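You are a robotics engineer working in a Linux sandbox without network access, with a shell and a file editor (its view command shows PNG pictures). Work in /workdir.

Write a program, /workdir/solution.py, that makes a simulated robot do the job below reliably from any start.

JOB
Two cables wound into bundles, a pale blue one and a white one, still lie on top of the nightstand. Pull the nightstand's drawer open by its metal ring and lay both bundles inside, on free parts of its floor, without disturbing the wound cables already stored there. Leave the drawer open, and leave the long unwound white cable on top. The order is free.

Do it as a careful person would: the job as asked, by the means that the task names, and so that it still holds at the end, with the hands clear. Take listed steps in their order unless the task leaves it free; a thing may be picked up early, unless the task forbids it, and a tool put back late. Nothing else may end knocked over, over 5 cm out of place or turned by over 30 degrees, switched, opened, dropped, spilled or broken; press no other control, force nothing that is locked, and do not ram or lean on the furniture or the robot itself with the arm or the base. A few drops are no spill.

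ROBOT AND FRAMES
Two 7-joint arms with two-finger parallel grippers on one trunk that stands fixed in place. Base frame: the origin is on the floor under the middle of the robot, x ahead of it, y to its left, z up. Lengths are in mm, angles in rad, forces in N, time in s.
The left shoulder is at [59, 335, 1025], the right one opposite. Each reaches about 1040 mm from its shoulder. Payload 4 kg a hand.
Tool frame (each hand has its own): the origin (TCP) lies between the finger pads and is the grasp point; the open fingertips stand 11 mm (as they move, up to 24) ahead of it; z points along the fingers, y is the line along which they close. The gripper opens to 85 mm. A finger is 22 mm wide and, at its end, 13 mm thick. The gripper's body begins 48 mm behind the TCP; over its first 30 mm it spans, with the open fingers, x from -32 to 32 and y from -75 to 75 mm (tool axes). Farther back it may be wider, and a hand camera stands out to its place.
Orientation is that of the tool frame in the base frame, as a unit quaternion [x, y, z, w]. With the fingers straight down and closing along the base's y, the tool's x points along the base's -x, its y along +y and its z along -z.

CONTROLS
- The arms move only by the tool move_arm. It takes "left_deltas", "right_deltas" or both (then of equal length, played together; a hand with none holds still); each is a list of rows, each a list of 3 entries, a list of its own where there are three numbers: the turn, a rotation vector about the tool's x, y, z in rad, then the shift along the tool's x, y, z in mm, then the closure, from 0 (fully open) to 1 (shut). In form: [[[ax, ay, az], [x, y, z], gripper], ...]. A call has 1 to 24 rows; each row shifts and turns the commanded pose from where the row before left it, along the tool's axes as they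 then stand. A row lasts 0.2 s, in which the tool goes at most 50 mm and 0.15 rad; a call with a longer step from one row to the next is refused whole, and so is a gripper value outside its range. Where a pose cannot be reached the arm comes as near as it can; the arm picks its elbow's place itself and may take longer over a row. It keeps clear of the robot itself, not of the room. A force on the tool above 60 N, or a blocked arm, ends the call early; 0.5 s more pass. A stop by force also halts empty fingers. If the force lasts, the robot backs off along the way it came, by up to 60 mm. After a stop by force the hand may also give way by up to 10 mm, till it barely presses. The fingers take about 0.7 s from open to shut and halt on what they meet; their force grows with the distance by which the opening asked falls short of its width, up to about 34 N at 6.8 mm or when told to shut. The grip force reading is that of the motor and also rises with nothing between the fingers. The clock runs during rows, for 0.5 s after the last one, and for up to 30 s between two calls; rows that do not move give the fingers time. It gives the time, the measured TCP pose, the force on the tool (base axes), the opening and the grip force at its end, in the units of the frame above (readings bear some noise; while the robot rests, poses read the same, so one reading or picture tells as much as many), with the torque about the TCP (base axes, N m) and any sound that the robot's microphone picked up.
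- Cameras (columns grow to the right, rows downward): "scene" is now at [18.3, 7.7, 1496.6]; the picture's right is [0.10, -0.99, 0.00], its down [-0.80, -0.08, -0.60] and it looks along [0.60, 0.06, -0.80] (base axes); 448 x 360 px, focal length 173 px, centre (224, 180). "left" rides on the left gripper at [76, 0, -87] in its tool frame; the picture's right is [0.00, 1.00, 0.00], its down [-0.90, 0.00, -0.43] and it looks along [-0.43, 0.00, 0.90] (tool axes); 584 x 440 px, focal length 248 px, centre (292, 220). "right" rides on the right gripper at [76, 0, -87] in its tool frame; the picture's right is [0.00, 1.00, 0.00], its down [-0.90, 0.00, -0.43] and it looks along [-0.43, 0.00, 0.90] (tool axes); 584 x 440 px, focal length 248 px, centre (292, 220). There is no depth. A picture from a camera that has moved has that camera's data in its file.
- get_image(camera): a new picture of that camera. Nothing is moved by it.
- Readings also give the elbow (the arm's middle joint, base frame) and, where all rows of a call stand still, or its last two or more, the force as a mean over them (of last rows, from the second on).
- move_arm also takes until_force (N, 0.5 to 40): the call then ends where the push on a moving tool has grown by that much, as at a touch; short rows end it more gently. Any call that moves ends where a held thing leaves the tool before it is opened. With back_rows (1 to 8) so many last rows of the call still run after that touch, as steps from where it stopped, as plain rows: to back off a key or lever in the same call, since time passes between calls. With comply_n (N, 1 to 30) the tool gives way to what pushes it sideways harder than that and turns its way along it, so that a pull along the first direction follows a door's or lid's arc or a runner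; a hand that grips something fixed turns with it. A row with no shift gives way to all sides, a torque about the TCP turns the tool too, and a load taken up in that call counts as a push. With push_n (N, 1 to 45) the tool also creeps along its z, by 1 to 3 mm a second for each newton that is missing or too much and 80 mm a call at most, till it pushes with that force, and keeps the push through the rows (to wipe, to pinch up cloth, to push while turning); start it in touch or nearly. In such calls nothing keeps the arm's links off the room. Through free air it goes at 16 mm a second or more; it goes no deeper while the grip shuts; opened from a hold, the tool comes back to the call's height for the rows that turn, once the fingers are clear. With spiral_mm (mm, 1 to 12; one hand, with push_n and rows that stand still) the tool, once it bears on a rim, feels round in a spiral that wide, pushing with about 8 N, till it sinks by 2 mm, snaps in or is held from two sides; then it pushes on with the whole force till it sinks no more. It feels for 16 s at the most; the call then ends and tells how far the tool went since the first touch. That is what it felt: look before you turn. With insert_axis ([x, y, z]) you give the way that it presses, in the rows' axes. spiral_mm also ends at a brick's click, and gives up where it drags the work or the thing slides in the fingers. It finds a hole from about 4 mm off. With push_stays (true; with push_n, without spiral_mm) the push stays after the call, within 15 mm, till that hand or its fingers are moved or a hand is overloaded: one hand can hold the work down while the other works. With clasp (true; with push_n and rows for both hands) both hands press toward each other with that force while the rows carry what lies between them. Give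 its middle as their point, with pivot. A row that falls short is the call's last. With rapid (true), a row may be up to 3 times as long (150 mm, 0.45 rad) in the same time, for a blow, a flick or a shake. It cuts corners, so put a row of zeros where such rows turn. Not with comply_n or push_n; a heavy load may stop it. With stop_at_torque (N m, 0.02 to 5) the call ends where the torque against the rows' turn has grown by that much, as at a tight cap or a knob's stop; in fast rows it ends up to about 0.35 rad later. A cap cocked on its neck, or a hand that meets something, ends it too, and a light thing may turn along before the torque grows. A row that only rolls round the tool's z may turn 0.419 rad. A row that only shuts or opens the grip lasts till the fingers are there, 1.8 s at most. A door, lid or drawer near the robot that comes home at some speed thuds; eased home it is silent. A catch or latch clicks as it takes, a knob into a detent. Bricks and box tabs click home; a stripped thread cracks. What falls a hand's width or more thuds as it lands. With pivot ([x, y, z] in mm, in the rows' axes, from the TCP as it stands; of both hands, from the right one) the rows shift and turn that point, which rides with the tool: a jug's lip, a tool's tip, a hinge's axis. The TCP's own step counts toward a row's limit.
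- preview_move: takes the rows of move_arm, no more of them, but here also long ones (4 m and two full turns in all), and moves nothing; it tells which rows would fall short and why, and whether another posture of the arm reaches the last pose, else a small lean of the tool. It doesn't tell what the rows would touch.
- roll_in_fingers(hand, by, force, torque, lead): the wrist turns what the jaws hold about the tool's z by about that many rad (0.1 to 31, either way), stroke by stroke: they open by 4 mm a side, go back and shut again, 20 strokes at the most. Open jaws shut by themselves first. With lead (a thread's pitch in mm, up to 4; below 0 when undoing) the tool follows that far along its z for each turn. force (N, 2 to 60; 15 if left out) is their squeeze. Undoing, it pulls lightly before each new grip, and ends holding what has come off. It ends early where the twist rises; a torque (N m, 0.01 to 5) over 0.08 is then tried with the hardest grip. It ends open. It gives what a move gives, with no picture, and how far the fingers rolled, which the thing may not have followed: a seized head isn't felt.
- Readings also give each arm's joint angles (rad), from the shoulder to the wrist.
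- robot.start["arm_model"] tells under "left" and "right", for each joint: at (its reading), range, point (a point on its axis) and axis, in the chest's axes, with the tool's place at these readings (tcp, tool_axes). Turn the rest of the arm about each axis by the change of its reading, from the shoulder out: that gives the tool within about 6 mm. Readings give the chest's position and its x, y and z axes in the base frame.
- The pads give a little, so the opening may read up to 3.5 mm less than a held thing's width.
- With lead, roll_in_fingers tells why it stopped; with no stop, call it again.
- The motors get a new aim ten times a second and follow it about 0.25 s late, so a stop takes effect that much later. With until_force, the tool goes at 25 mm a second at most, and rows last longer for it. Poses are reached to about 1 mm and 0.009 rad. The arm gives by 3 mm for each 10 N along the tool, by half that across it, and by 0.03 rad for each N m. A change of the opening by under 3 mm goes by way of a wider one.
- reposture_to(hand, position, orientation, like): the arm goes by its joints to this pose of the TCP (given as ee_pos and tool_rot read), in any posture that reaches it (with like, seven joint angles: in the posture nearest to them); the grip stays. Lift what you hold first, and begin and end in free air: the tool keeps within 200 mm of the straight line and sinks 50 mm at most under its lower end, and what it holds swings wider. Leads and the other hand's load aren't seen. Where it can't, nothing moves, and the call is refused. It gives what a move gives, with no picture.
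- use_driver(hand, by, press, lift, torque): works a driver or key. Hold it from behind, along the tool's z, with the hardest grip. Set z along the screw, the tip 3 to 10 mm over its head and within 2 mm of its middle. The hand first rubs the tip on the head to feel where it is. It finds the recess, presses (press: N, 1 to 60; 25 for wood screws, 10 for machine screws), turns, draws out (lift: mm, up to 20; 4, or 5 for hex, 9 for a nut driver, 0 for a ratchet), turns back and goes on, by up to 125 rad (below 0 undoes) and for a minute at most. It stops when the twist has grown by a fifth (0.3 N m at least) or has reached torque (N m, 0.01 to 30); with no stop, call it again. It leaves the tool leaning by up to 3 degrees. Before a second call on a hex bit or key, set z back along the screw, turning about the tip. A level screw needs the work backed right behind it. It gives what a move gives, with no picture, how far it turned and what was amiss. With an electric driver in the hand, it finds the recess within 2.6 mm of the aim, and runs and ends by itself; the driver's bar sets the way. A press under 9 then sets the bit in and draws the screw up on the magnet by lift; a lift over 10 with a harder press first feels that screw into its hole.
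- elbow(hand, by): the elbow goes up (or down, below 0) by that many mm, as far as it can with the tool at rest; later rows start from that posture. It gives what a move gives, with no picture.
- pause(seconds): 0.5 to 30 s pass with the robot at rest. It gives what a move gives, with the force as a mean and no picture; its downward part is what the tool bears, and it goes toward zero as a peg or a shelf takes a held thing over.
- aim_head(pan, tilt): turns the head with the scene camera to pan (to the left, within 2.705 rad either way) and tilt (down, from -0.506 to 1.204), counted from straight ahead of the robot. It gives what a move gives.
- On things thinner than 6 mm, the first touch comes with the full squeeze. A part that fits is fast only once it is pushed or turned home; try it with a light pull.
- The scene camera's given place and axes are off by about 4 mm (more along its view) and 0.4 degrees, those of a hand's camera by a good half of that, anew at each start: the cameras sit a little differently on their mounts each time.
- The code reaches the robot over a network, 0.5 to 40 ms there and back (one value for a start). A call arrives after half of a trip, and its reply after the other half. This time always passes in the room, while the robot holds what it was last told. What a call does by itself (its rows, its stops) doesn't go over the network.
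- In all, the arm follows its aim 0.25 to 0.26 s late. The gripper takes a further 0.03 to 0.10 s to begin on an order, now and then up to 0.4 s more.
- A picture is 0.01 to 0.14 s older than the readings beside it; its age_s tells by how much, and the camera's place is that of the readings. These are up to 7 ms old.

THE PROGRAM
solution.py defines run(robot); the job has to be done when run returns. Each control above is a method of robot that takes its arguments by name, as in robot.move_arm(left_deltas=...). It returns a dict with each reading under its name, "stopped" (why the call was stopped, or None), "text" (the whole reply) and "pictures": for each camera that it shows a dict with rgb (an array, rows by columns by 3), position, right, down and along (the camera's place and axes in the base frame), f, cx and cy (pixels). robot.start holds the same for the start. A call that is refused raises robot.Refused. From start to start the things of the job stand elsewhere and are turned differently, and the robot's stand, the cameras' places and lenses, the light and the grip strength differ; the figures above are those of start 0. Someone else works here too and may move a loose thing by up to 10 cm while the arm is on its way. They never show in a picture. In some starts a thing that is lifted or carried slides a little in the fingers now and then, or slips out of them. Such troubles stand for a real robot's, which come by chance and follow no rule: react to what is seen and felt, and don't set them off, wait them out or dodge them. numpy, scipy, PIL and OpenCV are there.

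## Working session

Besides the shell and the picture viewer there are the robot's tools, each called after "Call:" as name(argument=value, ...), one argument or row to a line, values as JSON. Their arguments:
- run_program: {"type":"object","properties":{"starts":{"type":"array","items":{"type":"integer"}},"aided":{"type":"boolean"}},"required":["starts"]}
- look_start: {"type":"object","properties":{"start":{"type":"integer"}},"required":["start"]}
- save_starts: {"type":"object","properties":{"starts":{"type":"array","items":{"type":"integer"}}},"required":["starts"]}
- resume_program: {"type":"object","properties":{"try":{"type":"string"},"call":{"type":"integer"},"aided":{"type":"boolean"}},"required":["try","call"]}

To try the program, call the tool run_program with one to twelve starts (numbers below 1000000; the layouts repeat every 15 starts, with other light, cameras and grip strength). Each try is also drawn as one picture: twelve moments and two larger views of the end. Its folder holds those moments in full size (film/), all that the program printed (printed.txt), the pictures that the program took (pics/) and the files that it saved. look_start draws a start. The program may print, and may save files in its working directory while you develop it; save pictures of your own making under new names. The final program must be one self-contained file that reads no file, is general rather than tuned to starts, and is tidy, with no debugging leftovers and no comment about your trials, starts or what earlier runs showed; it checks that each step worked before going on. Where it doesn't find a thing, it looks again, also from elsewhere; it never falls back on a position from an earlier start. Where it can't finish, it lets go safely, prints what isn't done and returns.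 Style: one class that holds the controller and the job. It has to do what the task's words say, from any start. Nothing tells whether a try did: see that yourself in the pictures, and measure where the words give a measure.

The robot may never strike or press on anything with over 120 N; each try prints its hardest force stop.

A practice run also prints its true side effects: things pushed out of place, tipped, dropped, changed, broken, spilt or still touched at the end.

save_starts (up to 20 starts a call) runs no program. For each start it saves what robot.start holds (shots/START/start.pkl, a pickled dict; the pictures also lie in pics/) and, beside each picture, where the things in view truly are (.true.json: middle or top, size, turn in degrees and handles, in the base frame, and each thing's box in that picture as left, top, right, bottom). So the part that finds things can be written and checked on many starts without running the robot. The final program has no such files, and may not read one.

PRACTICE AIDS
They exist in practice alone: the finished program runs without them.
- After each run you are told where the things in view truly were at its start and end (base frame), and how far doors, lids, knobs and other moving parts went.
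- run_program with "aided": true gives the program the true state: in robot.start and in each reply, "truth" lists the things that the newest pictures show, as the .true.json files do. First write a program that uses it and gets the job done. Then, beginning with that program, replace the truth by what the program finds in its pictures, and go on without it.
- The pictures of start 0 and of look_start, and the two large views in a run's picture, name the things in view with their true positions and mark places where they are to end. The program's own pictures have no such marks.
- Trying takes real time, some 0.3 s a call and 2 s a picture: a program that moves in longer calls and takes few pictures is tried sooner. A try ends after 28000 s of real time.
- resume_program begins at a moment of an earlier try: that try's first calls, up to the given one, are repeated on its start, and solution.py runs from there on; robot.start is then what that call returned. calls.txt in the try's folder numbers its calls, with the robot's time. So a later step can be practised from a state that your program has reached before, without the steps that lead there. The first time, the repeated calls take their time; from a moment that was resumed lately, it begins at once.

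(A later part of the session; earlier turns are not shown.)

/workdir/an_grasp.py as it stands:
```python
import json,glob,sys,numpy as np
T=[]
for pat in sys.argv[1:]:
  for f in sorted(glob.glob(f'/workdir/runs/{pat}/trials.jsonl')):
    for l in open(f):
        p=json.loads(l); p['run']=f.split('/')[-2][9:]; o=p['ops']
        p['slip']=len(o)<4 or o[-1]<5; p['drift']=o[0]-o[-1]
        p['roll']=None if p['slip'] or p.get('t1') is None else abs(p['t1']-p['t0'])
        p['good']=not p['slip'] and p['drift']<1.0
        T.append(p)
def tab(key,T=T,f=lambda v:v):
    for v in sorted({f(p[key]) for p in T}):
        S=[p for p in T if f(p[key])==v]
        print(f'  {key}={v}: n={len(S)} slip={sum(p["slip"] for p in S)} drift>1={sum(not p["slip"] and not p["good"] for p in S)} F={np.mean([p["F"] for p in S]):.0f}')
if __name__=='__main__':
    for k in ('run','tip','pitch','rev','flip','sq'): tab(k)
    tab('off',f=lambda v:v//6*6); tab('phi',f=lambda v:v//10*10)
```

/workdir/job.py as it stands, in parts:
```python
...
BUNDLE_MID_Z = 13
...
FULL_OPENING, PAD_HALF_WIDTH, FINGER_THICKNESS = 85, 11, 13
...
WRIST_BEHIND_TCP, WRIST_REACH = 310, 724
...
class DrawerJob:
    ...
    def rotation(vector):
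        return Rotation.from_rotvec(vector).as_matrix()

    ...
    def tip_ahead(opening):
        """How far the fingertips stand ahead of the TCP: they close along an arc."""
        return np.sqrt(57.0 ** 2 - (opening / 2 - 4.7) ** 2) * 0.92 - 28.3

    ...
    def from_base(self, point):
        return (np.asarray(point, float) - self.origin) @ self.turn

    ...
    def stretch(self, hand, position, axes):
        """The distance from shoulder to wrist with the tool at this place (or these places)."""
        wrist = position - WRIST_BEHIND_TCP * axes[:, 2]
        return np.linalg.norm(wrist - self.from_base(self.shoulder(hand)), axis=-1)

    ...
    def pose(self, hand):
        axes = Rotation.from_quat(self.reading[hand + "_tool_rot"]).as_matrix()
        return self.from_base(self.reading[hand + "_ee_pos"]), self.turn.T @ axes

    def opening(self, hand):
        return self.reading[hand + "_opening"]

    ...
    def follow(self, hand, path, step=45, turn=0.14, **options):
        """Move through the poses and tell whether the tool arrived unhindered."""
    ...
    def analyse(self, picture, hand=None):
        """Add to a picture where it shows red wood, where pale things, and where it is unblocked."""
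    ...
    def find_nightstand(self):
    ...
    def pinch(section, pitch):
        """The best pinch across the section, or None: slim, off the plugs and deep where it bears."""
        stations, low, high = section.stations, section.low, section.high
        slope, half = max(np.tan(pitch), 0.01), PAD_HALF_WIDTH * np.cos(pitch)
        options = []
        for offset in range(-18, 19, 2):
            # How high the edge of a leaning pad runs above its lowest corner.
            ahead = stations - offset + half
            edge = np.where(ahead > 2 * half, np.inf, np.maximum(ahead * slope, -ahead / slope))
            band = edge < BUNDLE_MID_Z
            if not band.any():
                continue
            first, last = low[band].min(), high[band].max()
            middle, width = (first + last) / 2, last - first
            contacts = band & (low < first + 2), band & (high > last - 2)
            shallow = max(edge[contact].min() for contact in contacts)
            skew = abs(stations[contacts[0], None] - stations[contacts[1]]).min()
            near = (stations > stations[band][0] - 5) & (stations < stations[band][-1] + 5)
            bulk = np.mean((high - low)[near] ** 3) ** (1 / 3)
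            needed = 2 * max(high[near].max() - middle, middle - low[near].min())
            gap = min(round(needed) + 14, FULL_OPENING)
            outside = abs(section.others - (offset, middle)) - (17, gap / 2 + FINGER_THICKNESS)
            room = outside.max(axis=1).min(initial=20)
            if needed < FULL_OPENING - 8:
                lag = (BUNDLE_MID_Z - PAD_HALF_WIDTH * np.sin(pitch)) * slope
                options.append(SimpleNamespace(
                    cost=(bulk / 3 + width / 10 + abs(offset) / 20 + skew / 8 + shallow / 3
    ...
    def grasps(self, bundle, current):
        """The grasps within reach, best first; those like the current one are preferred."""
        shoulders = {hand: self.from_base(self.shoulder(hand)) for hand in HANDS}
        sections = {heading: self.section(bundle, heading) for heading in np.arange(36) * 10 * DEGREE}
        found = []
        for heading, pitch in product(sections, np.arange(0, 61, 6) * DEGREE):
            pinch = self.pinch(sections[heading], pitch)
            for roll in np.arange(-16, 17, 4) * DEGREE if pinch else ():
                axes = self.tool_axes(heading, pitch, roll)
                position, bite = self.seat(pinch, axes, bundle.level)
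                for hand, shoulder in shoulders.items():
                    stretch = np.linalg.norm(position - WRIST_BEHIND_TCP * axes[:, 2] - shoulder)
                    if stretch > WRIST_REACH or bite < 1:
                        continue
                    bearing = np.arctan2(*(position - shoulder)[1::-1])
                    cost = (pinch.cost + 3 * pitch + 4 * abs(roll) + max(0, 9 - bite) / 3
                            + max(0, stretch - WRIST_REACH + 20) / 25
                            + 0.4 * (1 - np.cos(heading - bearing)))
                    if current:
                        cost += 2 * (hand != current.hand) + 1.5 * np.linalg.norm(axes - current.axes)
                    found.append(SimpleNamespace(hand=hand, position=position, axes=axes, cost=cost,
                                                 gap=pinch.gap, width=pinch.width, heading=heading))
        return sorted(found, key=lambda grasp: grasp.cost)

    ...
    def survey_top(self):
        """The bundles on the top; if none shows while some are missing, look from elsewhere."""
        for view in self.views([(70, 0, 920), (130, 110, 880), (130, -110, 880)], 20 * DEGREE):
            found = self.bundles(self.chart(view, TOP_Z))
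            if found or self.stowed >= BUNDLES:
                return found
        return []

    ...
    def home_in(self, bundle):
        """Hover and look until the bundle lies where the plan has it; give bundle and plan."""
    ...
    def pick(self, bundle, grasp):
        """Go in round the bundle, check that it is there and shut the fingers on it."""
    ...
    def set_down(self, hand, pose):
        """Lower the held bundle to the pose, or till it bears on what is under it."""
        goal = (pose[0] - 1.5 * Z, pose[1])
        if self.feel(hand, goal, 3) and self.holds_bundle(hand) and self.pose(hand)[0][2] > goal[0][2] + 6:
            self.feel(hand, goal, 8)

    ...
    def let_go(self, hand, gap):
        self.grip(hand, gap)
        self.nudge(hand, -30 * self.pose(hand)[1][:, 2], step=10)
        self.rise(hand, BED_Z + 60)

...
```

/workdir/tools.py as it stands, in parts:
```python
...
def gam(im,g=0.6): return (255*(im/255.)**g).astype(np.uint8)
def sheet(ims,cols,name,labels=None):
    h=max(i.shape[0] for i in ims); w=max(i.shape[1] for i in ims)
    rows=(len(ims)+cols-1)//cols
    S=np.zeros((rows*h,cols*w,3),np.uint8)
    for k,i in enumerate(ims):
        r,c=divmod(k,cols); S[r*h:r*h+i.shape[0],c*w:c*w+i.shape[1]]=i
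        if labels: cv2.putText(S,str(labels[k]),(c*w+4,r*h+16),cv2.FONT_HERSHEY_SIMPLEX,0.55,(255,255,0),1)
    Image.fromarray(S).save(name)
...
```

```bash
cd /workdir && python - <<'E'
s=open('job.py').read()
s=s.replace("""            band = edge < BUNDLE_MID_Z
            if not band.any():
                continue
""","""            band = edge < BUNDLE_MID_Z + 3
            if not band.any():
                continue
""")
s=s.replace("""            near = (stations > stations[band][0] - 5) & (stations < stations[band][-1] + 5)
""","""            near = abs(stations - offset + 10 * slope) < PAD_HALF_WIDTH + 5 + 5 * slope
""")
s=s.replace("""            if not band.any():
                continue
            first, last""","""            near = abs(stations - offset + 10 * slope) < PAD_HALF_WIDTH + 5 + 5 * slope
            if not band.any():
                continue
            first, last""").replace("""            near = abs(stations - offset + 10 * slope) < PAD_HALF_WIDTH + 5 + 5 * slope
            bulk""","            bulk")
s=s.replace("near = abs(stations - offset + 10 * slope) < PAD_HALF_WIDTH + 5 + 5 * slope","near = band | (abs(stations - offset + 5 * slope) < PAD_HALF_WIDTH + 5)")
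s=s.replace("cost = (pinch.cost + 3 * pitch + 4","cost = (pinch.cost + 2 * pitch + 4 * pitch ** 2 + 4")
open('job.py','w').write(s)
E
python t_pinch.py | sort -k2,2 -s | awk '{$3="";print}' | head -34
```

```text
009_start0 74  phi -52 off 23 rev 1 head 0 pitch 18 roll 0 w 45 gap 61 cost 19.9 1.5s
009_start11 74  phi -8 off -5 rev 1 head 20 pitch 0 roll 0 w 38 gap 56 cost 14.7 1.7s
009_start14 74  phi -5 off -9 rev 1 head 330 pitch 0 roll 0 w 34 gap 66 cost 14.1 1.6s
009_start16 74  phi -2 off -9 rev 1 head 270 pitch 0 roll -4 w 34 gap 62 cost 14.7 1.7s
009_start27 74  phi -16 off -0 rev 1 head 350 pitch 18 roll 0 w 42 gap 59 cost 16.1 1.4s
009_start38 74  phi -3 off -7 rev 0 head 320 pitch 0 roll -4 w 34 gap 64 cost 14.4 1.8s
010_start14 74  phi -5 off -10 rev 1 head 330 pitch 0 roll 0 w 34 gap 77 cost 14.7 1.5s
010_start22 74  phi -3 off -7 rev 0 head 260 pitch 6 roll -8 w 34 gap 66 cost 17.2 1.4s
010_start3 74  phi -14 off -2 rev 1 head 50 pitch 6 roll 4 w 39 gap 57 cost 15.8 1.4s
010_start38 74  phi -3 off -5 rev 0 head 320 pitch 0 roll -4 w 35 gap 63 cost 14.5 1.4s
011_start101 74  phi -8 off -5 rev 1 head 20 pitch 0 roll 0 w 37 gap 56 cost 14.8 1.4s
011_start102 74  phi -17 off -1 rev 1 head 350 pitch 18 roll 0 w 43 gap 71 cost 17.2 1.7s
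011_start103 74  phi -10 off -4 rev 0 head 340 pitch -0 roll 0 w 33 gap 66 cost 13.8 1.5s
011_start105 74  phi -31 off 9 rev 1 head 20 pitch 24 roll 0 w 48 gap 70 cost 20.2 1.5s
011_start106 74  phi -12 off -4 rev 1 head 260 pitch 0 roll -4 w 36 gap 67 cost 15.7 1.3s
011_start107 74  phi -3 off -6 rev 0 head 50 pitch 12 roll 0 w 34 gap 67 cost 14.7 1.9s
011_start110 74  phi -7 off -7 rev 0 head 290 pitch 12 roll 0 w 35 gap 68 cost 15.2 1.7s
011_start111 74  phi -5 off -9 rev 0 head 270 pitch 0 roll 0 w 33 gap 63 cost 14.2 1.9s
012_start102 74  phi -7 off -2 rev 1 head 0 pitch 18 roll 0 w 41 gap 57 cost 16.8 2.3s
012_start103 74  phi -10 off -4 rev 0 head 340 pitch -0 roll 0 w 33 gap 64 cost 14.0 1.7s
012_start106 74  phi -12 off -4 rev 1 head 260 pitch 0 roll -4 w 35 gap 70 cost 15.6 1.6s
009_start0 96  phi 3 off -7 rev 1 head 0 pitch 30 roll 0 w 31 gap 49 cost 18.4 1.3s
009_start11 96  phi 3 off -1 rev 0 head 0 pitch 24 roll 8 w 28 gap 46 cost 15.8 2.5s
009_start14 96  phi 3 off -2 rev 1 head 350 pitch 0 roll 0 w 27 gap 48 cost 11.4 1.5s
009_start16 96  phi 5 off -2 rev 0 head 70 pitch 12 roll 8 w 28 gap 47 cost 14.7 1.6s
010_start14 96  phi 3 off -2 rev 1 head 350 pitch 0 roll 0 w 27 gap 47 cost 11.2 1.6s
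010_start22 96  phi 4 off -0 rev 1 head 60 pitch 12 roll 0 w 28 gap 47 cost 12.2 1.4s
010_start3 96  phi 5 off -2 rev 0 head 330 pitch 30 roll -8 w 31 gap 51 cost 18.6 1.7s
010_start38 96  phi 1 off 2 rev 0 head 0 pitch 12 roll 0 w 27 gap 45 cost 13.1 1.7s
011_start101 96  phi 12 off -8 rev 0 head 10 pitch 30 roll 0 w 36 gap 51 cost 17.3 1.8s
011_start102 96  phi 6 off 3 rev 1 head 50 pitch 18 roll 4 w 32 gap 48 cost 14.7 1.4s
011_start103 96  phi 3 off -1 rev 1 head 60 pitch 6 roll 4 w 27 gap 46 cost 11.9 1.6s
011_start105 96  phi 4 off -5 rev 1 head 0 pitch 30 roll 0 w 32 gap 52 cost 19.0 1.2s
011_start106 96  phi 5 off -3 rev 0 head 70 pitch 12 roll 8 w 29 gap 50 cost 15.1 1.5s
```

```bash
cd /workdir && cat > exp_plan.py <<'E'

import json as _json
class _Exp(DrawerJob):
    def truth(s,hand):
        r=s.robot.get_image(camera=hand); T=r['truth']
        if isinstance(T,dict): T=T.get('things',T)
        for t in T:
            if t.get('size') and t['name']=='wound cable' and abs(t['size'][0]-74)<1 and t['centre'][2]>480: return t
    def snap(s,cam):
        r=s.robot.get_image(camera=cam); T=r['truth']
        if isinstance(T,dict): T=T.get('things',T)
        for t in T:
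            if t.get('size') and t['name']=='wound cable' and abs(t['size'][0]-74)<1 and t['centre'][2]>480: s.t=t
        return s.analyse(r['pictures'][cam],cam)
    def spots(s,bundle,grasp):
        out=[]
        for k in range(60):
            yaw=s.rng.uniform(-1.9,1.9); c=np.array([s.rng.uniform(32,75),s.rng.uniform(95,225)]); R=s.rotation(yaw*Z)
            p=np.append(c+R[:2,:2]@(grasp.position[:2]-bundle.centre),grasp.position[2])
            if s.stretch(grasp.hand,p,R@grasp.axes)<WRIST_REACH-5: out.append((p,yaw))
        return out+[(grasp.position,0.)]*2
    def carry_paths(s,grasp,place,yaw):
        a=grasp.position+40*Z; b=place+40*Z; R=lambda f:s.rotation(yaw*f*Z)@grasp.axes
        yield [(a,R(0)),(a-40*X,R(0)),((a+b)/2-40*X*0,R(.5)),(b,R(1)),(place,R(1))]
    def run(s):
        s.rng=np.random.default_rng(int(abs(s.reading['left_ee_pos'][0]*10+s.reading['right_ee_pos'][1]*1000))+SEED)
        s.find_nightstand(); s.stowed=0; log=open('trials.jsonl','a')
        for n in range(N):
            B=s.survey_top(); c=s.from_base(s.t['centre'])
            B=[b for b in B if np.linalg.norm(b.centre-c[:2])<25]
            if not B: print('lost'); break
            plan=s.home_in(B[0])
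            if not plan: print('noplan',c); continue
            b,g,path=plan; hand=g.hand; t=s.t; c=s.from_base(t['centre']); th=np.radians(t['yaw'])-np.arctan2(s.turn[1,0],s.turn[0,0]); flip=t['tilt']>90
            tip=g.position+g.axes[:,2]*s.tip_ahead(g.width); dd=np.degrees(g.heading-th); phi=(dd+90)%180-90; rev=int(abs((dd+180)%360-180)>90)
            e=np.array([np.cos(th+np.radians(phi)),np.sin(th+np.radians(phi))]); c0=c[:2]+(-8 if flip else 8)*np.array([-np.sin(th),np.cos(th)])
            P=dict(n=n,phi=round(phi),off=round((tip[:2]-c0)@e),rev=rev,pitch=round(np.degrees(np.arcsin(g.axes[2,0]))),roll_=round(np.degrees(np.arcsin(g.axes[2,1]))),w=round(g.width),gap=g.gap,flip=bool(flip),t0=t['tilt'],hand=hand,cost=round(g.cost,1),tip=0,sq=0)
            ok=s.pick(b,g); P['err']=(s.pose(hand)[0]-g.position).round(1).tolist(); ops=[s.opening(hand) if ok else 0]; P['picked']=bool(ok); P['F']=s.reading[hand+'_grip_force']; P['Fz']=s.reading[hand+'_wrist_force'][2]
            if ok:
                s.follow(hand,path[:1],step=20); ops.append(s.opening(hand))
                if ops[-1]>5: s.follow(hand,path[2:-1],step=20,turn=.1); ops.append(s.opening(hand))
                if ops[-1]>5: s.reading=s.robot.pause(seconds=3); ops.append(s.opening(hand))
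                if ops[-1]>5:
                    s.snap(hand); P['t1']=s.t['tilt']; P['dz']=round(s.t['centre'][2]-t['centre'][2]-(s.pose(hand)[0][2]-g.position[2]),1); s.set_down(hand,path[-1])
            P['ops']=ops; print(_json.dumps(P),file=log,flush=True)
            s.let_go(hand,g.gap)
        print('trials',n)
def run(robot): _Exp(robot).run()
N=20; SEED=0
E
cat job.py exp_plan.py > solution.py
```

```text
(no output)
```

Call:
run_program(
  starts=[105,102,22,3,107,103],
  aided=true,
)

```text
start 105: the program ran to its end; ended at 592 s after 423 calls; force stops 0; side effects: none; picture: runs/015_start105/film.png
truly, at the start (base frame, mm): nightstand drawer middle [950.0, 50.0, 419.0], slid to 0.0 (shut 0.0, open 300.0); wound cable middle [833.0, 158.0, 529.0], turned -129.0 degrees; wound cable middle [853.0, -48.0, 534.0], turned 176.0 degrees; handset middle [614.0, -527.0, 606.0], turned -90.0 degrees; telephone middle [615.0, -575.0, 571.0], turned -90.0 degrees
truly, at the end (base frame, mm): nightstand drawer middle [950.0, 50.0, 419.0], slid to 0.0 (shut 0.0, open 300.0); wound cable middle [805.0, 239.0, 529.0], turned 28.0 degrees; wound cable middle [853.0, -48.0, 534.0], turned 176.0 degrees; small plug middle [868.0, 53.0, 523.0], turned 123.0 degrees; charging cable middle [1050.0, 79.0, 523.0]; handset middle [614.0, -527.0, 606.0], turned -90.0 degrees; star key middle [573.0, -584.0, 585.0], slid to -0.0 (shut 0.0, open 2.0); handset cord middle [372.0, -583.0, 559.0]; seven key middle [597.0, -584.0, 585.0], slid to -0.0 (shut 0.0, open 2.0); zero key middle [573.0, -606.0, 585.0], slid to -0.0 (shut 0.0, open 2.0); four key middle [621.0, -584.0, 585.0], slid to -0.0 (shut 0.0, open 2.0); eight key middle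 [597.0, -606.0, 585.0], slid to -0.0 (shut 0.0, open 2.0); telephone middle [615.0, -575.0, 571.0], turned -90.0 degrees; hash key middle [573.0, -628.0, 585.0], slid to -0.0 (shut 0.0, open 2.0); one key middle [645.0, -584.0, 585.0], slid to -0.0 (shut 0.0, open 2.0); five key middle [621.0, -606.0, 585.0], slid to -0.0 (shut 0.0, open 2.0)
truly, parts that move: nightstand drawer slides from 0 (shut) to 300 (open) mm: 0 at the start, 0 to 0 on the way, 0 at the end; nightstand drawer ring turns from 0 (shut) to 100 (open) degrees: 0 at the start, 0 to 0 on the way, 0 at the end; room light switch turns from -4 (shut) to 4 (open) degrees: 4.5 at the start, 4.5 to 4.5 on the way, 4.5 at the end; hall light switch turns from -4 (shut) to 4 (open) degrees: 4.5 at the start, 4.5 to 4.5 on the way, 4.5 at the end; wall bed lamp switch turns from -4 (shut) to 4 (open) degrees: -4.5 at the start, -4.5 to -4.5 on the way, -4.5 at the end; please clean switch turns from -4 (shut) to 4 (open) degrees: -4.5 at the start, -4.5 to -4.5 on the way, -4.5 at the end; night light switch turns from -4 (shut) to 4 (open) degrees: -4.5 at the start, -4.5 to -4.5 on the way, -4.5 at the end; do not disturb switch turns from -4 (shut) to 4 (open) degrees: -4.5 at the start, -4.5 to -4.5 on the way, -4.5 at the end
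trials 19

start 102: the program ran to its end; ended at 609 s after 430 calls; force stops 0; side effects: none; picture: runs/015_start102/film.png
truly, at the start (base frame, mm): nightstand drawer middle [950.0, -49.0, 419.0], slid to 0.0 (shut 0.0, open 300.0); wound cable middle [805.0, 157.0, 529.0], turned -174.0 degrees; wound cable middle [815.0, -126.0, 534.0], turned -136.0 degrees
truly, at the end (base frame, mm): nightstand drawer middle [950.0, -49.0, 419.0], slid to 0.0 (shut 0.0, open 300.0); wound cable middle [814.0, 168.0, 529.0], turned 21.0 degrees; wound cable middle [815.0, -126.0, 534.0], turned -136.0 degrees; charging cable middle [1050.0, -20.0, 523.0]; handset middle [614.0, -627.0, 606.0], turned -90.0 degrees; star key middle [573.0, -684.0, 585.0], slid to -0.0 (shut 0.0, open 2.0); handset cord middle [372.0, -683.0, 559.0]; seven key middle [597.0, -684.0, 585.0], slid to -0.0 (shut 0.0, open 2.0); do not disturb switch middle [1191.0, 73.0, 788.0], turned to -4.5 degrees (shut -4.0, open 4.0)
truly, parts that move: nightstand drawer slides from 0 (shut) to 300 (open) mm: 0 at the start, 0 to 0 on the way, 0 at the end; nightstand drawer ring turns from 0 (shut) to 100 (open) degrees: 0 at the start, 0 to 0 on the way, 0 at the end; room light switch turns from -4 (shut) to 4 (open) degrees: 4.5 at the start, 4.5 to 4.5 on the way, 4.5 at the end; hall light switch turns from -4 (shut) to 4 (open) degrees: 4.5 at the start, 4.5 to 4.5 on the way, 4.5 at the end; please clean switch turns from -4 (shut) to 4 (open) degrees: -4.5 at the start, -4.5 to -4.5 on the way, -4.5 at the end; do not disturb switch turns from -4 (shut) to 4 (open) degrees: -4.5 at the start, -4.5 to -4.5 on the way, -4.5 at the end; star key slides from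 0 (shut) to 2 (open) mm: -0 at the start, -0 to -0 on the way, -0 at the end; seven key slides from 0 (shut) to 2 (open) mm: -0 at the start, -0 to -0 on the way, -0 at the end
trials 19

start 22: the program ran to its end; ended at 169 s after 113 calls; force stops 0; side effects: none; picture: runs/015_start22/film.png
truly, at the start (base frame, mm): nightstand drawer middle [900.0, -50.0, 419.0], slid to 0.0 (shut 0.0, open 300.0); wound cable middle [740.0, 14.0, 529.0], turned -97.0 degrees; wound cable middle [761.0, -126.0, 534.0], turned -124.0 degrees
truly, at the end (base frame, mm): nightstand drawer middle [900.0, -50.0, 419.0], slid to 0.0 (shut 0.0, open 300.0); wound cable middle [725.0, 9.0, 529.0], turned -99.0 degrees; wound cable middle [761.0, -126.0, 534.0], turned -124.0 degrees; small plug middle [818.0, -47.0, 523.0], turned 123.0 degrees; wide plug middle [933.0, -182.0, 524.0], turned -171.0 degrees; nightstand drawer ring middle [708.0, -50.0, 435.0], turned to 0.0 degrees (shut 0.0, open 100.0); charging cable middle [1000.0, -21.0, 523.0]; please clean switch middle [1141.0, 42.0, 788.0], turned to -4.5 degrees (shut -4.0, open 4.0); do not disturb switch middle [1141.0, 72.0, 788.0], turned to -4.5 degrees (shut -4.0, open 4.0)
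truly, parts that move: nightstand drawer slides from 0 (shut) to 300 (open) mm: 0 at the start, 0 to 0 on the way, 0 at the end; nightstand drawer ring turns from 0 (shut) to 100 (open) degrees: 0 at the start, 0 to 0 on the way, 0 at the end; room light switch turns from -4 (shut) to 4 (open) degrees: 4.5 at the start, 4.5 to 4.5 on the way, 4.5 at the end; hall light switch turns from -4 (shut) to 4 (open) degrees: 4.5 at the start, 4.5 to 4.5 on the way, 4.5 at the end; wall bed lamp switch turns from -4 (shut) to 4 (open) degrees: -4.5 at the start, -4.5 to -4.5 on the way, -4.5 at the end; window bed lamp switch turns from -4 (shut) to 4 (open) degrees: -4.5 at the start, -4.5 to -4.5 on the way, -4.5 at the end; night light switch turns from -4 (shut) to 4 (open) degrees: -4.5 at the start, -4.5 to -4.5 on the way, -4.5 at the end; please clean switch turns from -4 (shut) to 4 (open) degrees: -4.5 at the start, -4.5 to -4.5 on the way, -4.5 at the end
lost
trials 5

start 3: the program ran to its end; ended at 82 s after 51 calls; force stops 0; side effects: hank is still touched; picture: runs/015_start3/film.png
truly, at the start (base frame, mm): nightstand drawer middle [900.0, -50.0, 419.0], slid to 0.0 (shut 0.0, open 300.0); wound cable middle [751.0, 171.0, 529.0], turned -116.0 degrees; wound cable middle [855.0, -143.0, 534.0], turned -35.0 degrees; handset middle [564.0, -627.0, 606.0], turned -90.0 degrees; small plug middle [818.0, -47.0, 523.0], turned 123.0 degrees
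truly, at the end (base frame, mm): nightstand drawer middle [900.0, -50.0, 419.0], slid to 0.0 (shut 0.0, open 300.0); wound cable middle [761.0, -100.0, 815.0], turned -33.0 degrees; wound cable middle [855.0, -143.0, 534.0], turned -35.0 degrees; small plug middle [818.0, -47.0, 523.0], turned 123.0 degrees; wide plug middle [933.0, -182.0, 524.0], turned -171.0 degrees; handset middle [564.0, -627.0, 606.0], turned -90.0 degrees; nightstand drawer ring middle [708.0, -50.0, 435.0], turned to 0.0 degrees (shut 0.0, open 100.0); charging cable middle [1000.0, -21.0, 523.0]; do not disturb switch middle [1141.0, 72.0, 788.0], turned to -4.5 degrees (shut -4.0, open 4.0); star key middle [523.0, -684.0, 585.0], slid to -0.0 (shut 0.0, open 2.0); seven key middle [547.0, -684.0, 585.0], slid to -0.0 (shut 0.0, open 2.0); four key middle [571.0, -684.0, 585.0], slid to -0.0 (shut 0.0, open 2.0); telephone middle [565.0, -675.0, 571.0], turned -90.0 degrees; zero key middle [523.0, -706.0, 585.0], slid to -0.0 (shut 0.0, open 2.0); one key middle [595.0, -684.0, 585.0], slid to -0.0 (shut 0.0, open 2.0); eight key middle [547.0, -706.0, 585.0], slid to -0.0 (shut 0.0, open 2.0)
truly, parts that move: nightstand drawer slides from 0 (shut) to 300 (open) mm: 0 at the start, 0 to 0 on the way, 0 at the end; nightstand drawer ring turns from 0 (shut) to 100 (open) degrees: 0 at the start, 0 to 0 on the way, 0 at the end; room light switch turns from -4 (shut) to 4 (open) degrees: 4.5 at the start, 4.5 to 4.5 on the way, 4.5 at the end; hall light switch turns from -4 (shut) to 4 (open) degrees: 4.5 at the start, 4.5 to 4.5 on the way, 4.5 at the end; please clean switch turns from -4 (shut) to 4 (open) degrees: -4.5 at the start, -4.5 to -4.5 on the way, -4.5 at the end; do not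 disturb switch turns from -4 (shut) to 4 (open) degrees: -4.5 at the start, -4.5 to -4.5 on the way, -4.5 at the end; star key slides from 0 (shut) to 2 (open) mm: -0 at the start, -0 to -0 on the way, -0 at the end; seven key slides from 0 (shut) to 2 (open) mm: -0 at the start, -0 to -0 on the way, -0 at the end
lost
trials 2

start 107: the program ran to its end; ended at 565 s after 416 calls; force stops 0; side effects: none; picture: runs/015_start107/film.png
truly, at the start (base frame, mm): nightstand drawer middle [900.0, 0.0, 419.0], slid to 0.0 (shut 0.0, open 300.0); wound cable middle [775.0, 217.0, 529.0], turned 53.0 degrees; wound cable middle [766.0, -91.0, 534.0], turned -67.0 degrees; nightstand drawer ring middle [708.0, 0.0, 435.0], turned to 0.0 degrees (shut 0.0, open 100.0); small plug middle [818.0, 3.0, 523.0], turned 123.0 degrees
truly, at the end (base frame, mm): nightstand drawer middle [900.0, 0.0, 419.0], slid to 0.0 (shut 0.0, open 300.0); wound cable middle [763.0, 208.0, 529.0], turned -6.0 degrees; wound cable middle [766.0, -91.0, 534.0], turned -67.0 degrees; nightstand drawer ring middle [708.0, 0.0, 435.0], turned to 0.0 degrees (shut 0.0, open 100.0); charging cable middle [1000.0, 29.0, 523.0]; handset middle [564.0, -577.0, 606.0], turned -90.0 degrees; star key middle [523.0, -634.0, 585.0], slid to -0.0 (shut 0.0, open 2.0); seven key middle [547.0, -634.0, 585.0], slid to -0.0 (shut 0.0, open 2.0); four key middle [571.0, -634.0, 585.0], slid to -0.0 (shut 0.0, open 2.0); telephone middle [565.0, -625.0, 571.0], turned -90.0 degrees; zero key middle [523.0, -656.0, 585.0], slid to -0.0 (shut 0.0, open 2.0); one key middle [595.0, -634.0, 585.0], slid to -0.0 (shut 0.0, open 2.0); eight key middle [547.0, -656.0, 585.0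], slid to -0.0 (shut 0.0, open 2.0); handset cord middle [322.0, -633.0, 559.0]; five key middle [571.0, -656.0, 585.0], slid to -0.0 (shut 0.0, open 2.0); hash key middle [523.0, -678.0, 585.0], slid to -0.0 (shut 0.0, open 2.0)
truly, parts that move: nightstand drawer slides from 0 (shut) to 300 (open) mm: 0 at the start, 0 to 0 on the way, 0 at the end; nightstand drawer ring turns from 0 (shut) to 100 (open) degrees: 0 at the start, 0 to 0 on the way, 0 at the end; room light switch turns from -4 (shut) to 4 (open) degrees: 4.5 at the start, 4.5 to 4.5 on the way, 4.5 at the end; hall light switch turns from -4 (shut) to 4 (open) degrees: 4.5 at the start, 4.5 to 4.5 on the way, 4.5 at the end; please clean switch turns from -4 (shut) to 4 (open) degrees: -4.5 at the start, -4.5 to -4.5 on the way, -4.5 at the end; night light switch turns from -4 (shut) to 4 (open) degrees: -4.5 at the start, -4.5 to -4.5 on the way, -4.5 at the end; do not disturb switch turns from -4 (shut) to 4 (open) degrees: -4.5 at the start, -4.5 to -4.5 on the way, -4.5 at the end; star key slides from 0 (shut) to 2 (open) mm: -0 at the start, -0 to -0 on the way, -0 at the end
trials 19

start 103: the program ran to its end; ended at 629 s after 433 calls; force stops 0; side effects: none; picture: runs/015_start103/film.png
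truly, at the start (base frame, mm): nightstand drawer middle [850.0, 51.0, 419.0], slid to 0.0 (shut 0.0, open 300.0); wound cable middle [697.0, 169.0, 529.0], turned -10.0 degrees; wound cable middle [714.0, -28.0, 534.0], turned -123.0 degrees; nightstand drawer ring middle [658.0, 51.0, 435.0], turned to 0.0 degrees (shut 0.0, open 100.0); handset middle [514.0, -527.0, 606.0], turned -90.0 degrees
truly, at the end (base frame, mm): nightstand drawer middle [850.0, 51.0, 419.0], slid to 0.0 (shut 0.0, open 300.0); wound cable middle [737.0, 194.0, 529.0], turned 117.0 degrees; wound cable middle [714.0, -28.0, 534.0], turned -123.0 degrees; small plug middle [768.0, 54.0, 523.0], turned 123.0 degrees; nightstand drawer ring middle [658.0, 51.0, 435.0], turned to 0.0 degrees (shut 0.0, open 100.0); charging cable middle [950.0, 80.0, 523.0]; handset middle [514.0, -527.0, 606.0], turned -90.0 degrees; star key middle [473.0, -584.0, 585.0], slid to -0.0 (shut 0.0, open 2.0); seven key middle [497.0, -584.0, 585.0], slid to -0.0 (shut 0.0, open 2.0); four key middle [521.0, -584.0, 585.0], slid to -0.0 (shut 0.0, open 2.0); telephone middle [515.0, -575.0, 571.0], turned -90.0 degrees; one key middle [545.0, -584.0, 585.0], slid to -0.0 (shut 0.0, open 2.0); zero key middle [473.0, -606.0, 585.0], slid to -0.0 (shut 0.0, open 2.0); eight key middle [497.0, -606.0, 585.0], slid to -0.0 (shut 0.0, open 2.0); five key middle [521.0, -606.0, 585.0], slid to -0.0 (shut 0.0, open 2.0); two key middle [545.0, -606.0, 585.0], slid to -0.0 (shut 0.0, open 2.0)
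truly, parts that move: nightstand drawer slides from 0 (shut) to 300 (open) mm: 0 at the start, 0 to 0 on the way, 0 at the end; nightstand drawer ring turns from 0 (shut) to 100 (open) degrees: 0 at the start, 0 to 0 on the way, 0 at the end; room light switch turns from -4 (shut) to 4 (open) degrees: 4.5 at the start, 4.5 to 4.5 on the way, 4.5 at the end; hall light switch turns from -4 (shut) to 4 (open) degrees: 4.5 at the start, 4.5 to 4.5 on the way, 4.5 at the end; please clean switch turns from -4 (shut) to 4 (open) degrees: -4.5 at the start, -4.5 to -4.5 on the way, -4.5 at the end; do not disturb switch turns from -4 (shut) to 4 (open) degrees: -4.5 at the start, -4.5 to -4.5 on the way, -4.5 at the end; star key slides from 0 (shut) to 2 (open) mm: -0 at the start, -0 to -0 on the way, -0 at the end; seven key slides from 0 (shut) to 2 (open) mm: -0 at the start, -0 to -0 on the way, -0 at the end
trials 19
```

```bash
cd /workdir && cat > an2.py <<'E'
from an_grasp import *
tab('run'); tab('pitch'); tab('flip')
for p in T:
    if not p['good'] or abs(p.get('dz',0))>4: print(p['run'],p['n'],p['hand'],'phi',p['phi'],'off',p['off'],'pit',p['pitch'],'roll',p['roll_'],'rev',p['rev'],'w',p['w'],'gap',p['gap'],'cost',p['cost'],'err',p['err'],'F',p['F'],'Fz',p['Fz'],p['ops'],p['t0'],p.get('t1'),p.get('dz'))
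print(sorted(round(p['off']+20*np.sin(np.radians(p['phi']))) for p in T))
print(sorted(round(p['w']-p['ops'][0]) for p in T if p['good']))
E
python an2.py '015*'
```

```text
  run=102: n=20 slip=3 drift>1=3 F=33
  run=103: n=20 slip=0 drift>1=0 F=44
  run=105: n=20 slip=2 drift>1=8 F=31
  run=107: n=20 slip=2 drift>1=1 F=35
  run=22: n=5 slip=0 drift>1=1 F=43
  run=3: n=2 slip=0 drift>1=0 F=42
  pitch=0: n=23 slip=0 drift>1=0 F=42
  pitch=6: n=12 slip=2 drift>1=0 F=35
  pitch=12: n=30 slip=2 drift>1=9 F=33
  pitch=18: n=18 slip=2 drift>1=3 F=36
  pitch=24: n=3 slip=1 drift>1=1 F=30
  pitch=30: n=1 slip=0 drift>1=0 F=33
  flip=False: n=87 slip=7 drift>1=13 F=36
102 1 left phi -46 off 21 pit 12 roll -8 rev 1 w 33 gap 51 cost 17.0 err [-0.2, -0.8, -1.0] F 0.0 Fz -0.2 [0] 10 None None
102 2 left phi -8 off 1 pit 24 roll 0 rev 1 w 45 gap 60 cost 18.5 err [2.5, -0.6, 3.8] F 35.7 Fz 3.8 [36.1, 27.1, 27.1, 27.1] 10 18 -4.4
102 7 left phi -8 off -1 pit 18 roll 0 rev 1 w 43 gap 59 cost 16.8 err [0.5, 0.4, 2.2] F 35.1 Fz 3.7 [37.4, 36.1, 36.1, 36.1] 10 17 -2.3
102 10 left phi -17 off -1 pit 18 roll 0 rev 1 w 43 gap 59 cost 17.3 err [0.8, -0.4, 0.6] F 35.8 Fz 2.2 [36.5, 28.9, 28.9, 28.9] 10 10 -5.2
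102 11 left phi -8 off -5 pit 18 roll 0 rev 1 w 42 gap 56 cost 16.9 err [0.6, 0.1, 0.2] F 35.4 Fz 1.6 [36.9, 0.1] 10 None None
102 12 left phi -45 off 22 pit 12 roll -8 rev 1 w 37 gap 53 cost 18.8 err [-3.6, 1.5, -3.3] F 29.0 Fz 4.7 [0] 10 None None
105 0 left phi -51 off 26 pit 18 roll 0 rev 1 w 46 gap 62 cost 20.2 err [0.2, -0.2, 2.9] F 22.9 Fz 2.3 [0] 10 None None
105 1 left phi -48 off 27 pit 24 roll 0 rev 1 w 47 gap 63 cost 21.4 err [0.5, -1.2, 0.7] F 18.5 Fz 4.1 [0] 10 None None
105 3 left phi -6 off -15 pit 12 roll 0 rev 0 w 35 gap 49 cost 15.1 err [-2.1, -4.0, 9.3] F 33.0 Fz 16.3 [32.2, 18.7, 18.7, 18.4] 10 91 -13.1
105 7 left phi -12 off -13 pit 12 roll 0 rev 0 w 35 gap 53 cost 15.0 err [-0.1, 0.3, 10.7] F 29.3 Fz 14.4 [32.3, 18.8, 18.1, 18.1] 10 91 -13.7
105 9 left phi -7 off -9 pit 12 roll 0 rev 0 w 35 gap 67 cost 15.9 err [-0.4, -2.1, 1.6] F 32.2 Fz -0.3 [31.7, 30.3, 30.3, 30.3] 10 4 -1.7
105 11 left phi -13 off -14 pit 12 roll 0 rev 0 w 36 gap 54 cost 14.6 err [7.3, -1.4, 12.6] F 30.8 Fz 11.6 [34.0, 20.5, 18.8, 18.8] 10 78 -18.8
105 15 left phi -8 off -15 pit 12 roll 0 rev 0 w 37 gap 51 cost 15.1 err [6.1, -0.8, 11.8] F 31.4 Fz 12.3 [33.9, 20.8, 20.8, 20.8] 10 71 -12.0
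105 16 left phi -3 off -11 pit 12 roll 0 rev 0 w 34 gap 68 cost 15.1 err [0.3, -1.9, 1.3] F 33.1 Fz 2.9 [32.3, 31.1, 30.4, 30.4] 10 8 -1.2
105 17 left phi 2 off -13 pit 12 roll 0 rev 0 w 36 gap 66 cost 16.1 err [-1.3, 0.5, 1.8] F 33.2 Fz 1.2 [33.2, 32.5, 31.1, 31.1] 10 6 -1.9
105 18 left phi -8 off -10 pit 12 roll 0 rev 0 w 35 gap 76 cost 15.9 err [0.4, -0.9, -0.8] F 32.8 Fz 1.6 [33.0, 33.0, 31.7, 31.7] 10 6 -0.1
107 6 left phi -4 off -7 pit 12 roll 0 rev 0 w 34 gap 66 cost 15.0 err [-0.2, 0.1, 0.7] F 36.2 Fz 0.9 [30.9, 28.0, 28.0, 28.0] 10 6 -1.6
107 11 left phi -7 off -11 pit 6 roll 0 rev 0 w 34 gap 48 cost 14.0 err [-0.6, 1.5, 6.1] F 0.6 Fz 1.2 [0] 10 None None
107 19 left phi 1 off -6 pit 6 roll 0 rev 0 w 35 gap 64 cost 14.8 err [3.2, -1.3, 6.4] F 36.8 Fz 6.6 [27.1, 0.0] 10 None None
22 0 right phi -13 off 4 pit 18 roll 0 rev 1 w 43 gap 59 cost 17.1 err [1.6, 2.0, 1.8] F 42.7 Fz 2.9 [38.7, 37.5, 37.5, 37.5] 10 19 -1.9
22 1 right phi -4 off 1 pit 18 roll 0 rev 1 w 38 gap 56 cost 15.8 err [0.8, -1.7, 3.7] F 42.7 Fz -0.3 [41.5, 41.5, 41.5, 41.5] 10 10 -4.2
22 4 right phi 16 off 17 pit 12 roll 4 rev 1 w 27 gap 45 cost 14.0 err [-1.5, 2.0, 2.9] F 43.3 Fz 6.2 [29.4, 29.4, 29.4, 29.4] 10 45 4.8
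[-18, -18, -17, -17, -17, -14, -13, -13, -13, -13, -13, -12, -12, -12, -12, -12, -12, -12, -12, -12, -11, -11, -11, -11, -11, -11, -11, -11, -10, -10, -10, -9, -9, -9, -9, -9, -9, -9, -9, -9, -9, -9, -8, -8, -8, -8, -8, -8, -8, -8, -8, -8, -7, -7, -7, -7, -7, -7, -7, -7, -7, -6, -6, -6, -6, -6, -6, -6, -6, -6, -5, -5, -4, -4, -3, -2, -2, -2, -1, -1, 0, 0, 7, 8, 10, 12, 23]
[-4, -4, -4, -4, -4, -2, -2, 1, 1, 1, 1, 1, 2, 2, 2, 2, 2, 2, 2, 2, 3, 3, 3, 3, 3, 3, 3, 3, 4, 4, 4, 4, 4, 4, 4, 4, 4, 4, 4, 5, 5, 5, 5, 5, 5, 5, 5, 5, 5, 6, 6, 6, 6, 6, 6, 6, 7, 7, 8, 8, 8, 8, 9, 12, 13, 15, 15]
```

```bash
cd /workdir && cat runs/015_start3/trials.jsonl runs/015_start22/trials.jsonl | cut -c1-330; ls runs/015_start22/pics | tail -4; python -c "
from tools import *
F=sorted(glob.glob('runs/015_start22/pics/*.png'))[-8:]+sorted(glob.glob('runs/015_start3/pics/*.png'))[-4:]
sheet([cv2.resize(gam(np.array(Image.open(f).convert('RGB')),.75),None,fx=.65,fy=.65,interpolation=cv2.INTER_AREA) for f in F],4,'v/a.png',[f[9:] for f in F])
"
```

```text
{"n": 0, "phi": -14, "off": -3, "rev": 1, "pitch": 0, "roll_": 4, "w": 38, "gap": 67, "flip": false, "t0": 10, "hand": "left", "cost": 15.9, "tip": 0, "sq": 0, "err": [1.4, 0.1, 1.6], "picked": true, "F": 41.9, "Fz": -0.5, "t1": 10, "dz": -1.7, "ops": [28.8, 28.8, 28.8, 28.8]}
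{"n": 1, "phi": 26, "off": -18, "rev": 0, "pitch": 0, "roll_": -4, "w": 32, "gap": 77, "flip": false, "t0": 10, "hand": "left", "cost": 14.8, "tip": 0, "sq": 0, "err": [1.5, 2.2, 0.9], "picked": true, "F": 42.2, "Fz": 1.4, "t1": 9, "dz": 0.9, "ops": [27.6, 27.6, 27.6, 27.6]}
{"n": 0, "phi": -13, "off": 4, "rev": 1, "pitch": 18, "roll_": 0, "w": 43, "gap": 59, "flip": false, "t0": 10, "hand": "right", "cost": 17.1, "tip": 0, "sq": 0, "err": [1.6, 2.0, 1.8], "picked": true, "F": 42.7, "Fz": 2.9, "t1": 19, "dz": -1.9, "ops": [38.7, 37.5, 37.5, 37.5]}
{"n": 1, "phi": -4, "off": 1, "rev": 1, "pitch": 18, "roll_": 0, "w": 38, "gap": 56, "flip": false, "t0": 10, "hand": "right", "cost": 15.8, "tip": 0, "sq": 0, "err": [0.8, -1.7, 3.7], "picked": true, "F": 42.7, "Fz": -0.3, "t1": 10, "dz": -4.2, "ops": [41.5, 41.5, 41.5, 41.5]}
{"n": 2, "phi": -12, "off": 2, "rev": 1, "pitch": 18, "roll_": 0, "w": 39, "gap": 55, "flip": false, "t0": 10, "hand": "right", "cost": 15.2, "tip": 0, "sq": 0, "err": [1.3, -0.3, 1.9], "picked": true, "F": 43.2, "Fz": 3.2, "t1": 16, "dz": -1.4, "ops": [37.9, 37.9, 37.9, 37.9]}
{"n": 3, "phi": -4, "off": 0, "rev": 1, "pitch": 18, "roll_": 0, "w": 34, "gap": 51, "flip": false, "t0": 10, "hand": "right", "cost": 14.2, "tip": 0, "sq": 0, "err": [-0.3, -0.7, -0.2], "picked": true, "F": 42.1, "Fz": 3.7, "t1": 19, "dz": -0.1, "ops": [38.4, 38.3, 38.3, 38.3]}
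{"n": 4, "phi": 16, "off": 17, "rev": 1, "pitch": 12, "roll_": 4, "w": 27, "gap": 45, "flip": false, "t0": 10, "hand": "right", "cost": 14.0, "tip": 0, "sq": 0, "err": [-1.5, 2.0, 2.9], "picked": true, "F": 43.3, "Fz": 6.2, "t1": 45, "dz": 4.8, "ops": [29.4, 29.4, 29.4, 29.4]}
130_right.json
130_right.png
138_right.json
138_right.png
```

View /workdir/v/a.png

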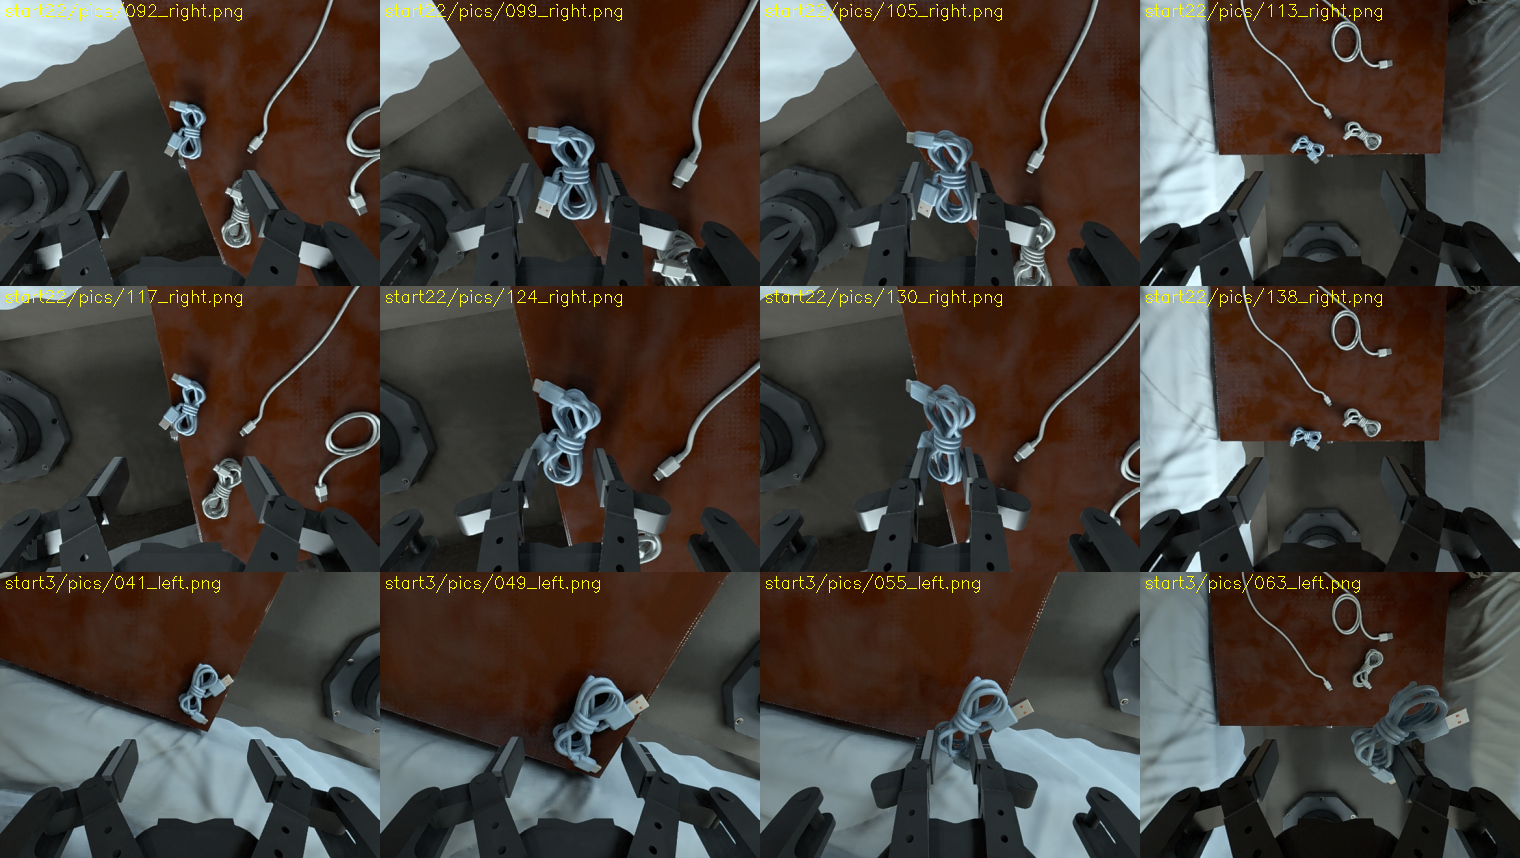

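```bash
cd /workdir && tail -3 runs/013_start6/trials.jsonl | cut -c1-330; python -c "
from tools import *
F=sorted(glob.glob('runs/013_start6/pics/*.png'),key=lambda f:int(f.split('/')[-1].split('_')[0]))[-5:]
A=[cv2.resize(gam(np.array(Image.open(f).convert('RGB')),.75),None,fx=.8,fy=.8,interpolation=cv2.INTER_AREA) for f in F[-3:]]
G=sorted(glob.glob('runs/015_start3/pics/*.png'))[-3:]
for f,(x,y) in zip(G,((330,270),(330,270),(400,250))):
    A.append(cv2.resize(gam(np.array(Image.open(f).convert('RGB')),.55)[y-88:y+88,x-117:x+117],None,fx=2,fy=2,interpolation=cv2.INTER_CUBIC))
sheet(A,3,'v/a.png',[f[9:] for f in F[-3:]+G])
"; tail -22 runs/013_start6/calls.txt | cut -c1-200
```

```text
{"phi": 4, "off": -2, "tip": -1.0, "pitch": 12, "rev": 1, "sq": 0, "n": 33, "flip": false, "t0": 4, "w": 44.6, "err": [-1.4, -0.9, -1.0], "F": 38.1, "Fz": 4.9, "t1": 4, "dz": -67.8, "ops": [31.1, 30.9, 30.9, 30.9]}
{"phi": -26, "off": 9, "tip": 2.5, "pitch": 24, "rev": 0, "sq": 0, "n": 34, "flip": false, "t0": 5, "w": 46.4, "err": [0.4, -1.9, 0.8], "F": 38.2, "Fz": 2.0, "t1": 7, "dz": -64.2, "ops": [28.4, 28.4, 28.4, 28.4]}
{"phi": 18, "off": -11, "tip": -1.0, "pitch": 0, "rev": 1, "sq": 0, "n": 35, "flip": false, "t0": 8, "w": 49.5, "err": [0.6, 0.5, 0.6], "F": 29.0, "Fz": 6.5, "ops": [0.1, 0.1]}
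474 637.9 s preview_move
475 637.9 s preview_move
476 642.4 s move_arm
477 643.4 s move_arm
478 644.3 s move_arm
479 645.4 s move_arm
480 646.3 s move_arm
481 648.2 s move_arm
482 652.7 s pause
483 652.7 s get_image
484 655.2 s move_arm
485 656.3 s move_arm
486 657.4 s move_arm
487 657.4 s get_image
488 657.4 s preview_move
489 658.7 s move_arm
490 659.9 s move_arm
491 660.6 s move_arm
492 662.0 s move_arm
493 663.1 s move_arm
494 664.5 s move_arm
495 665.6 s move_arm
```

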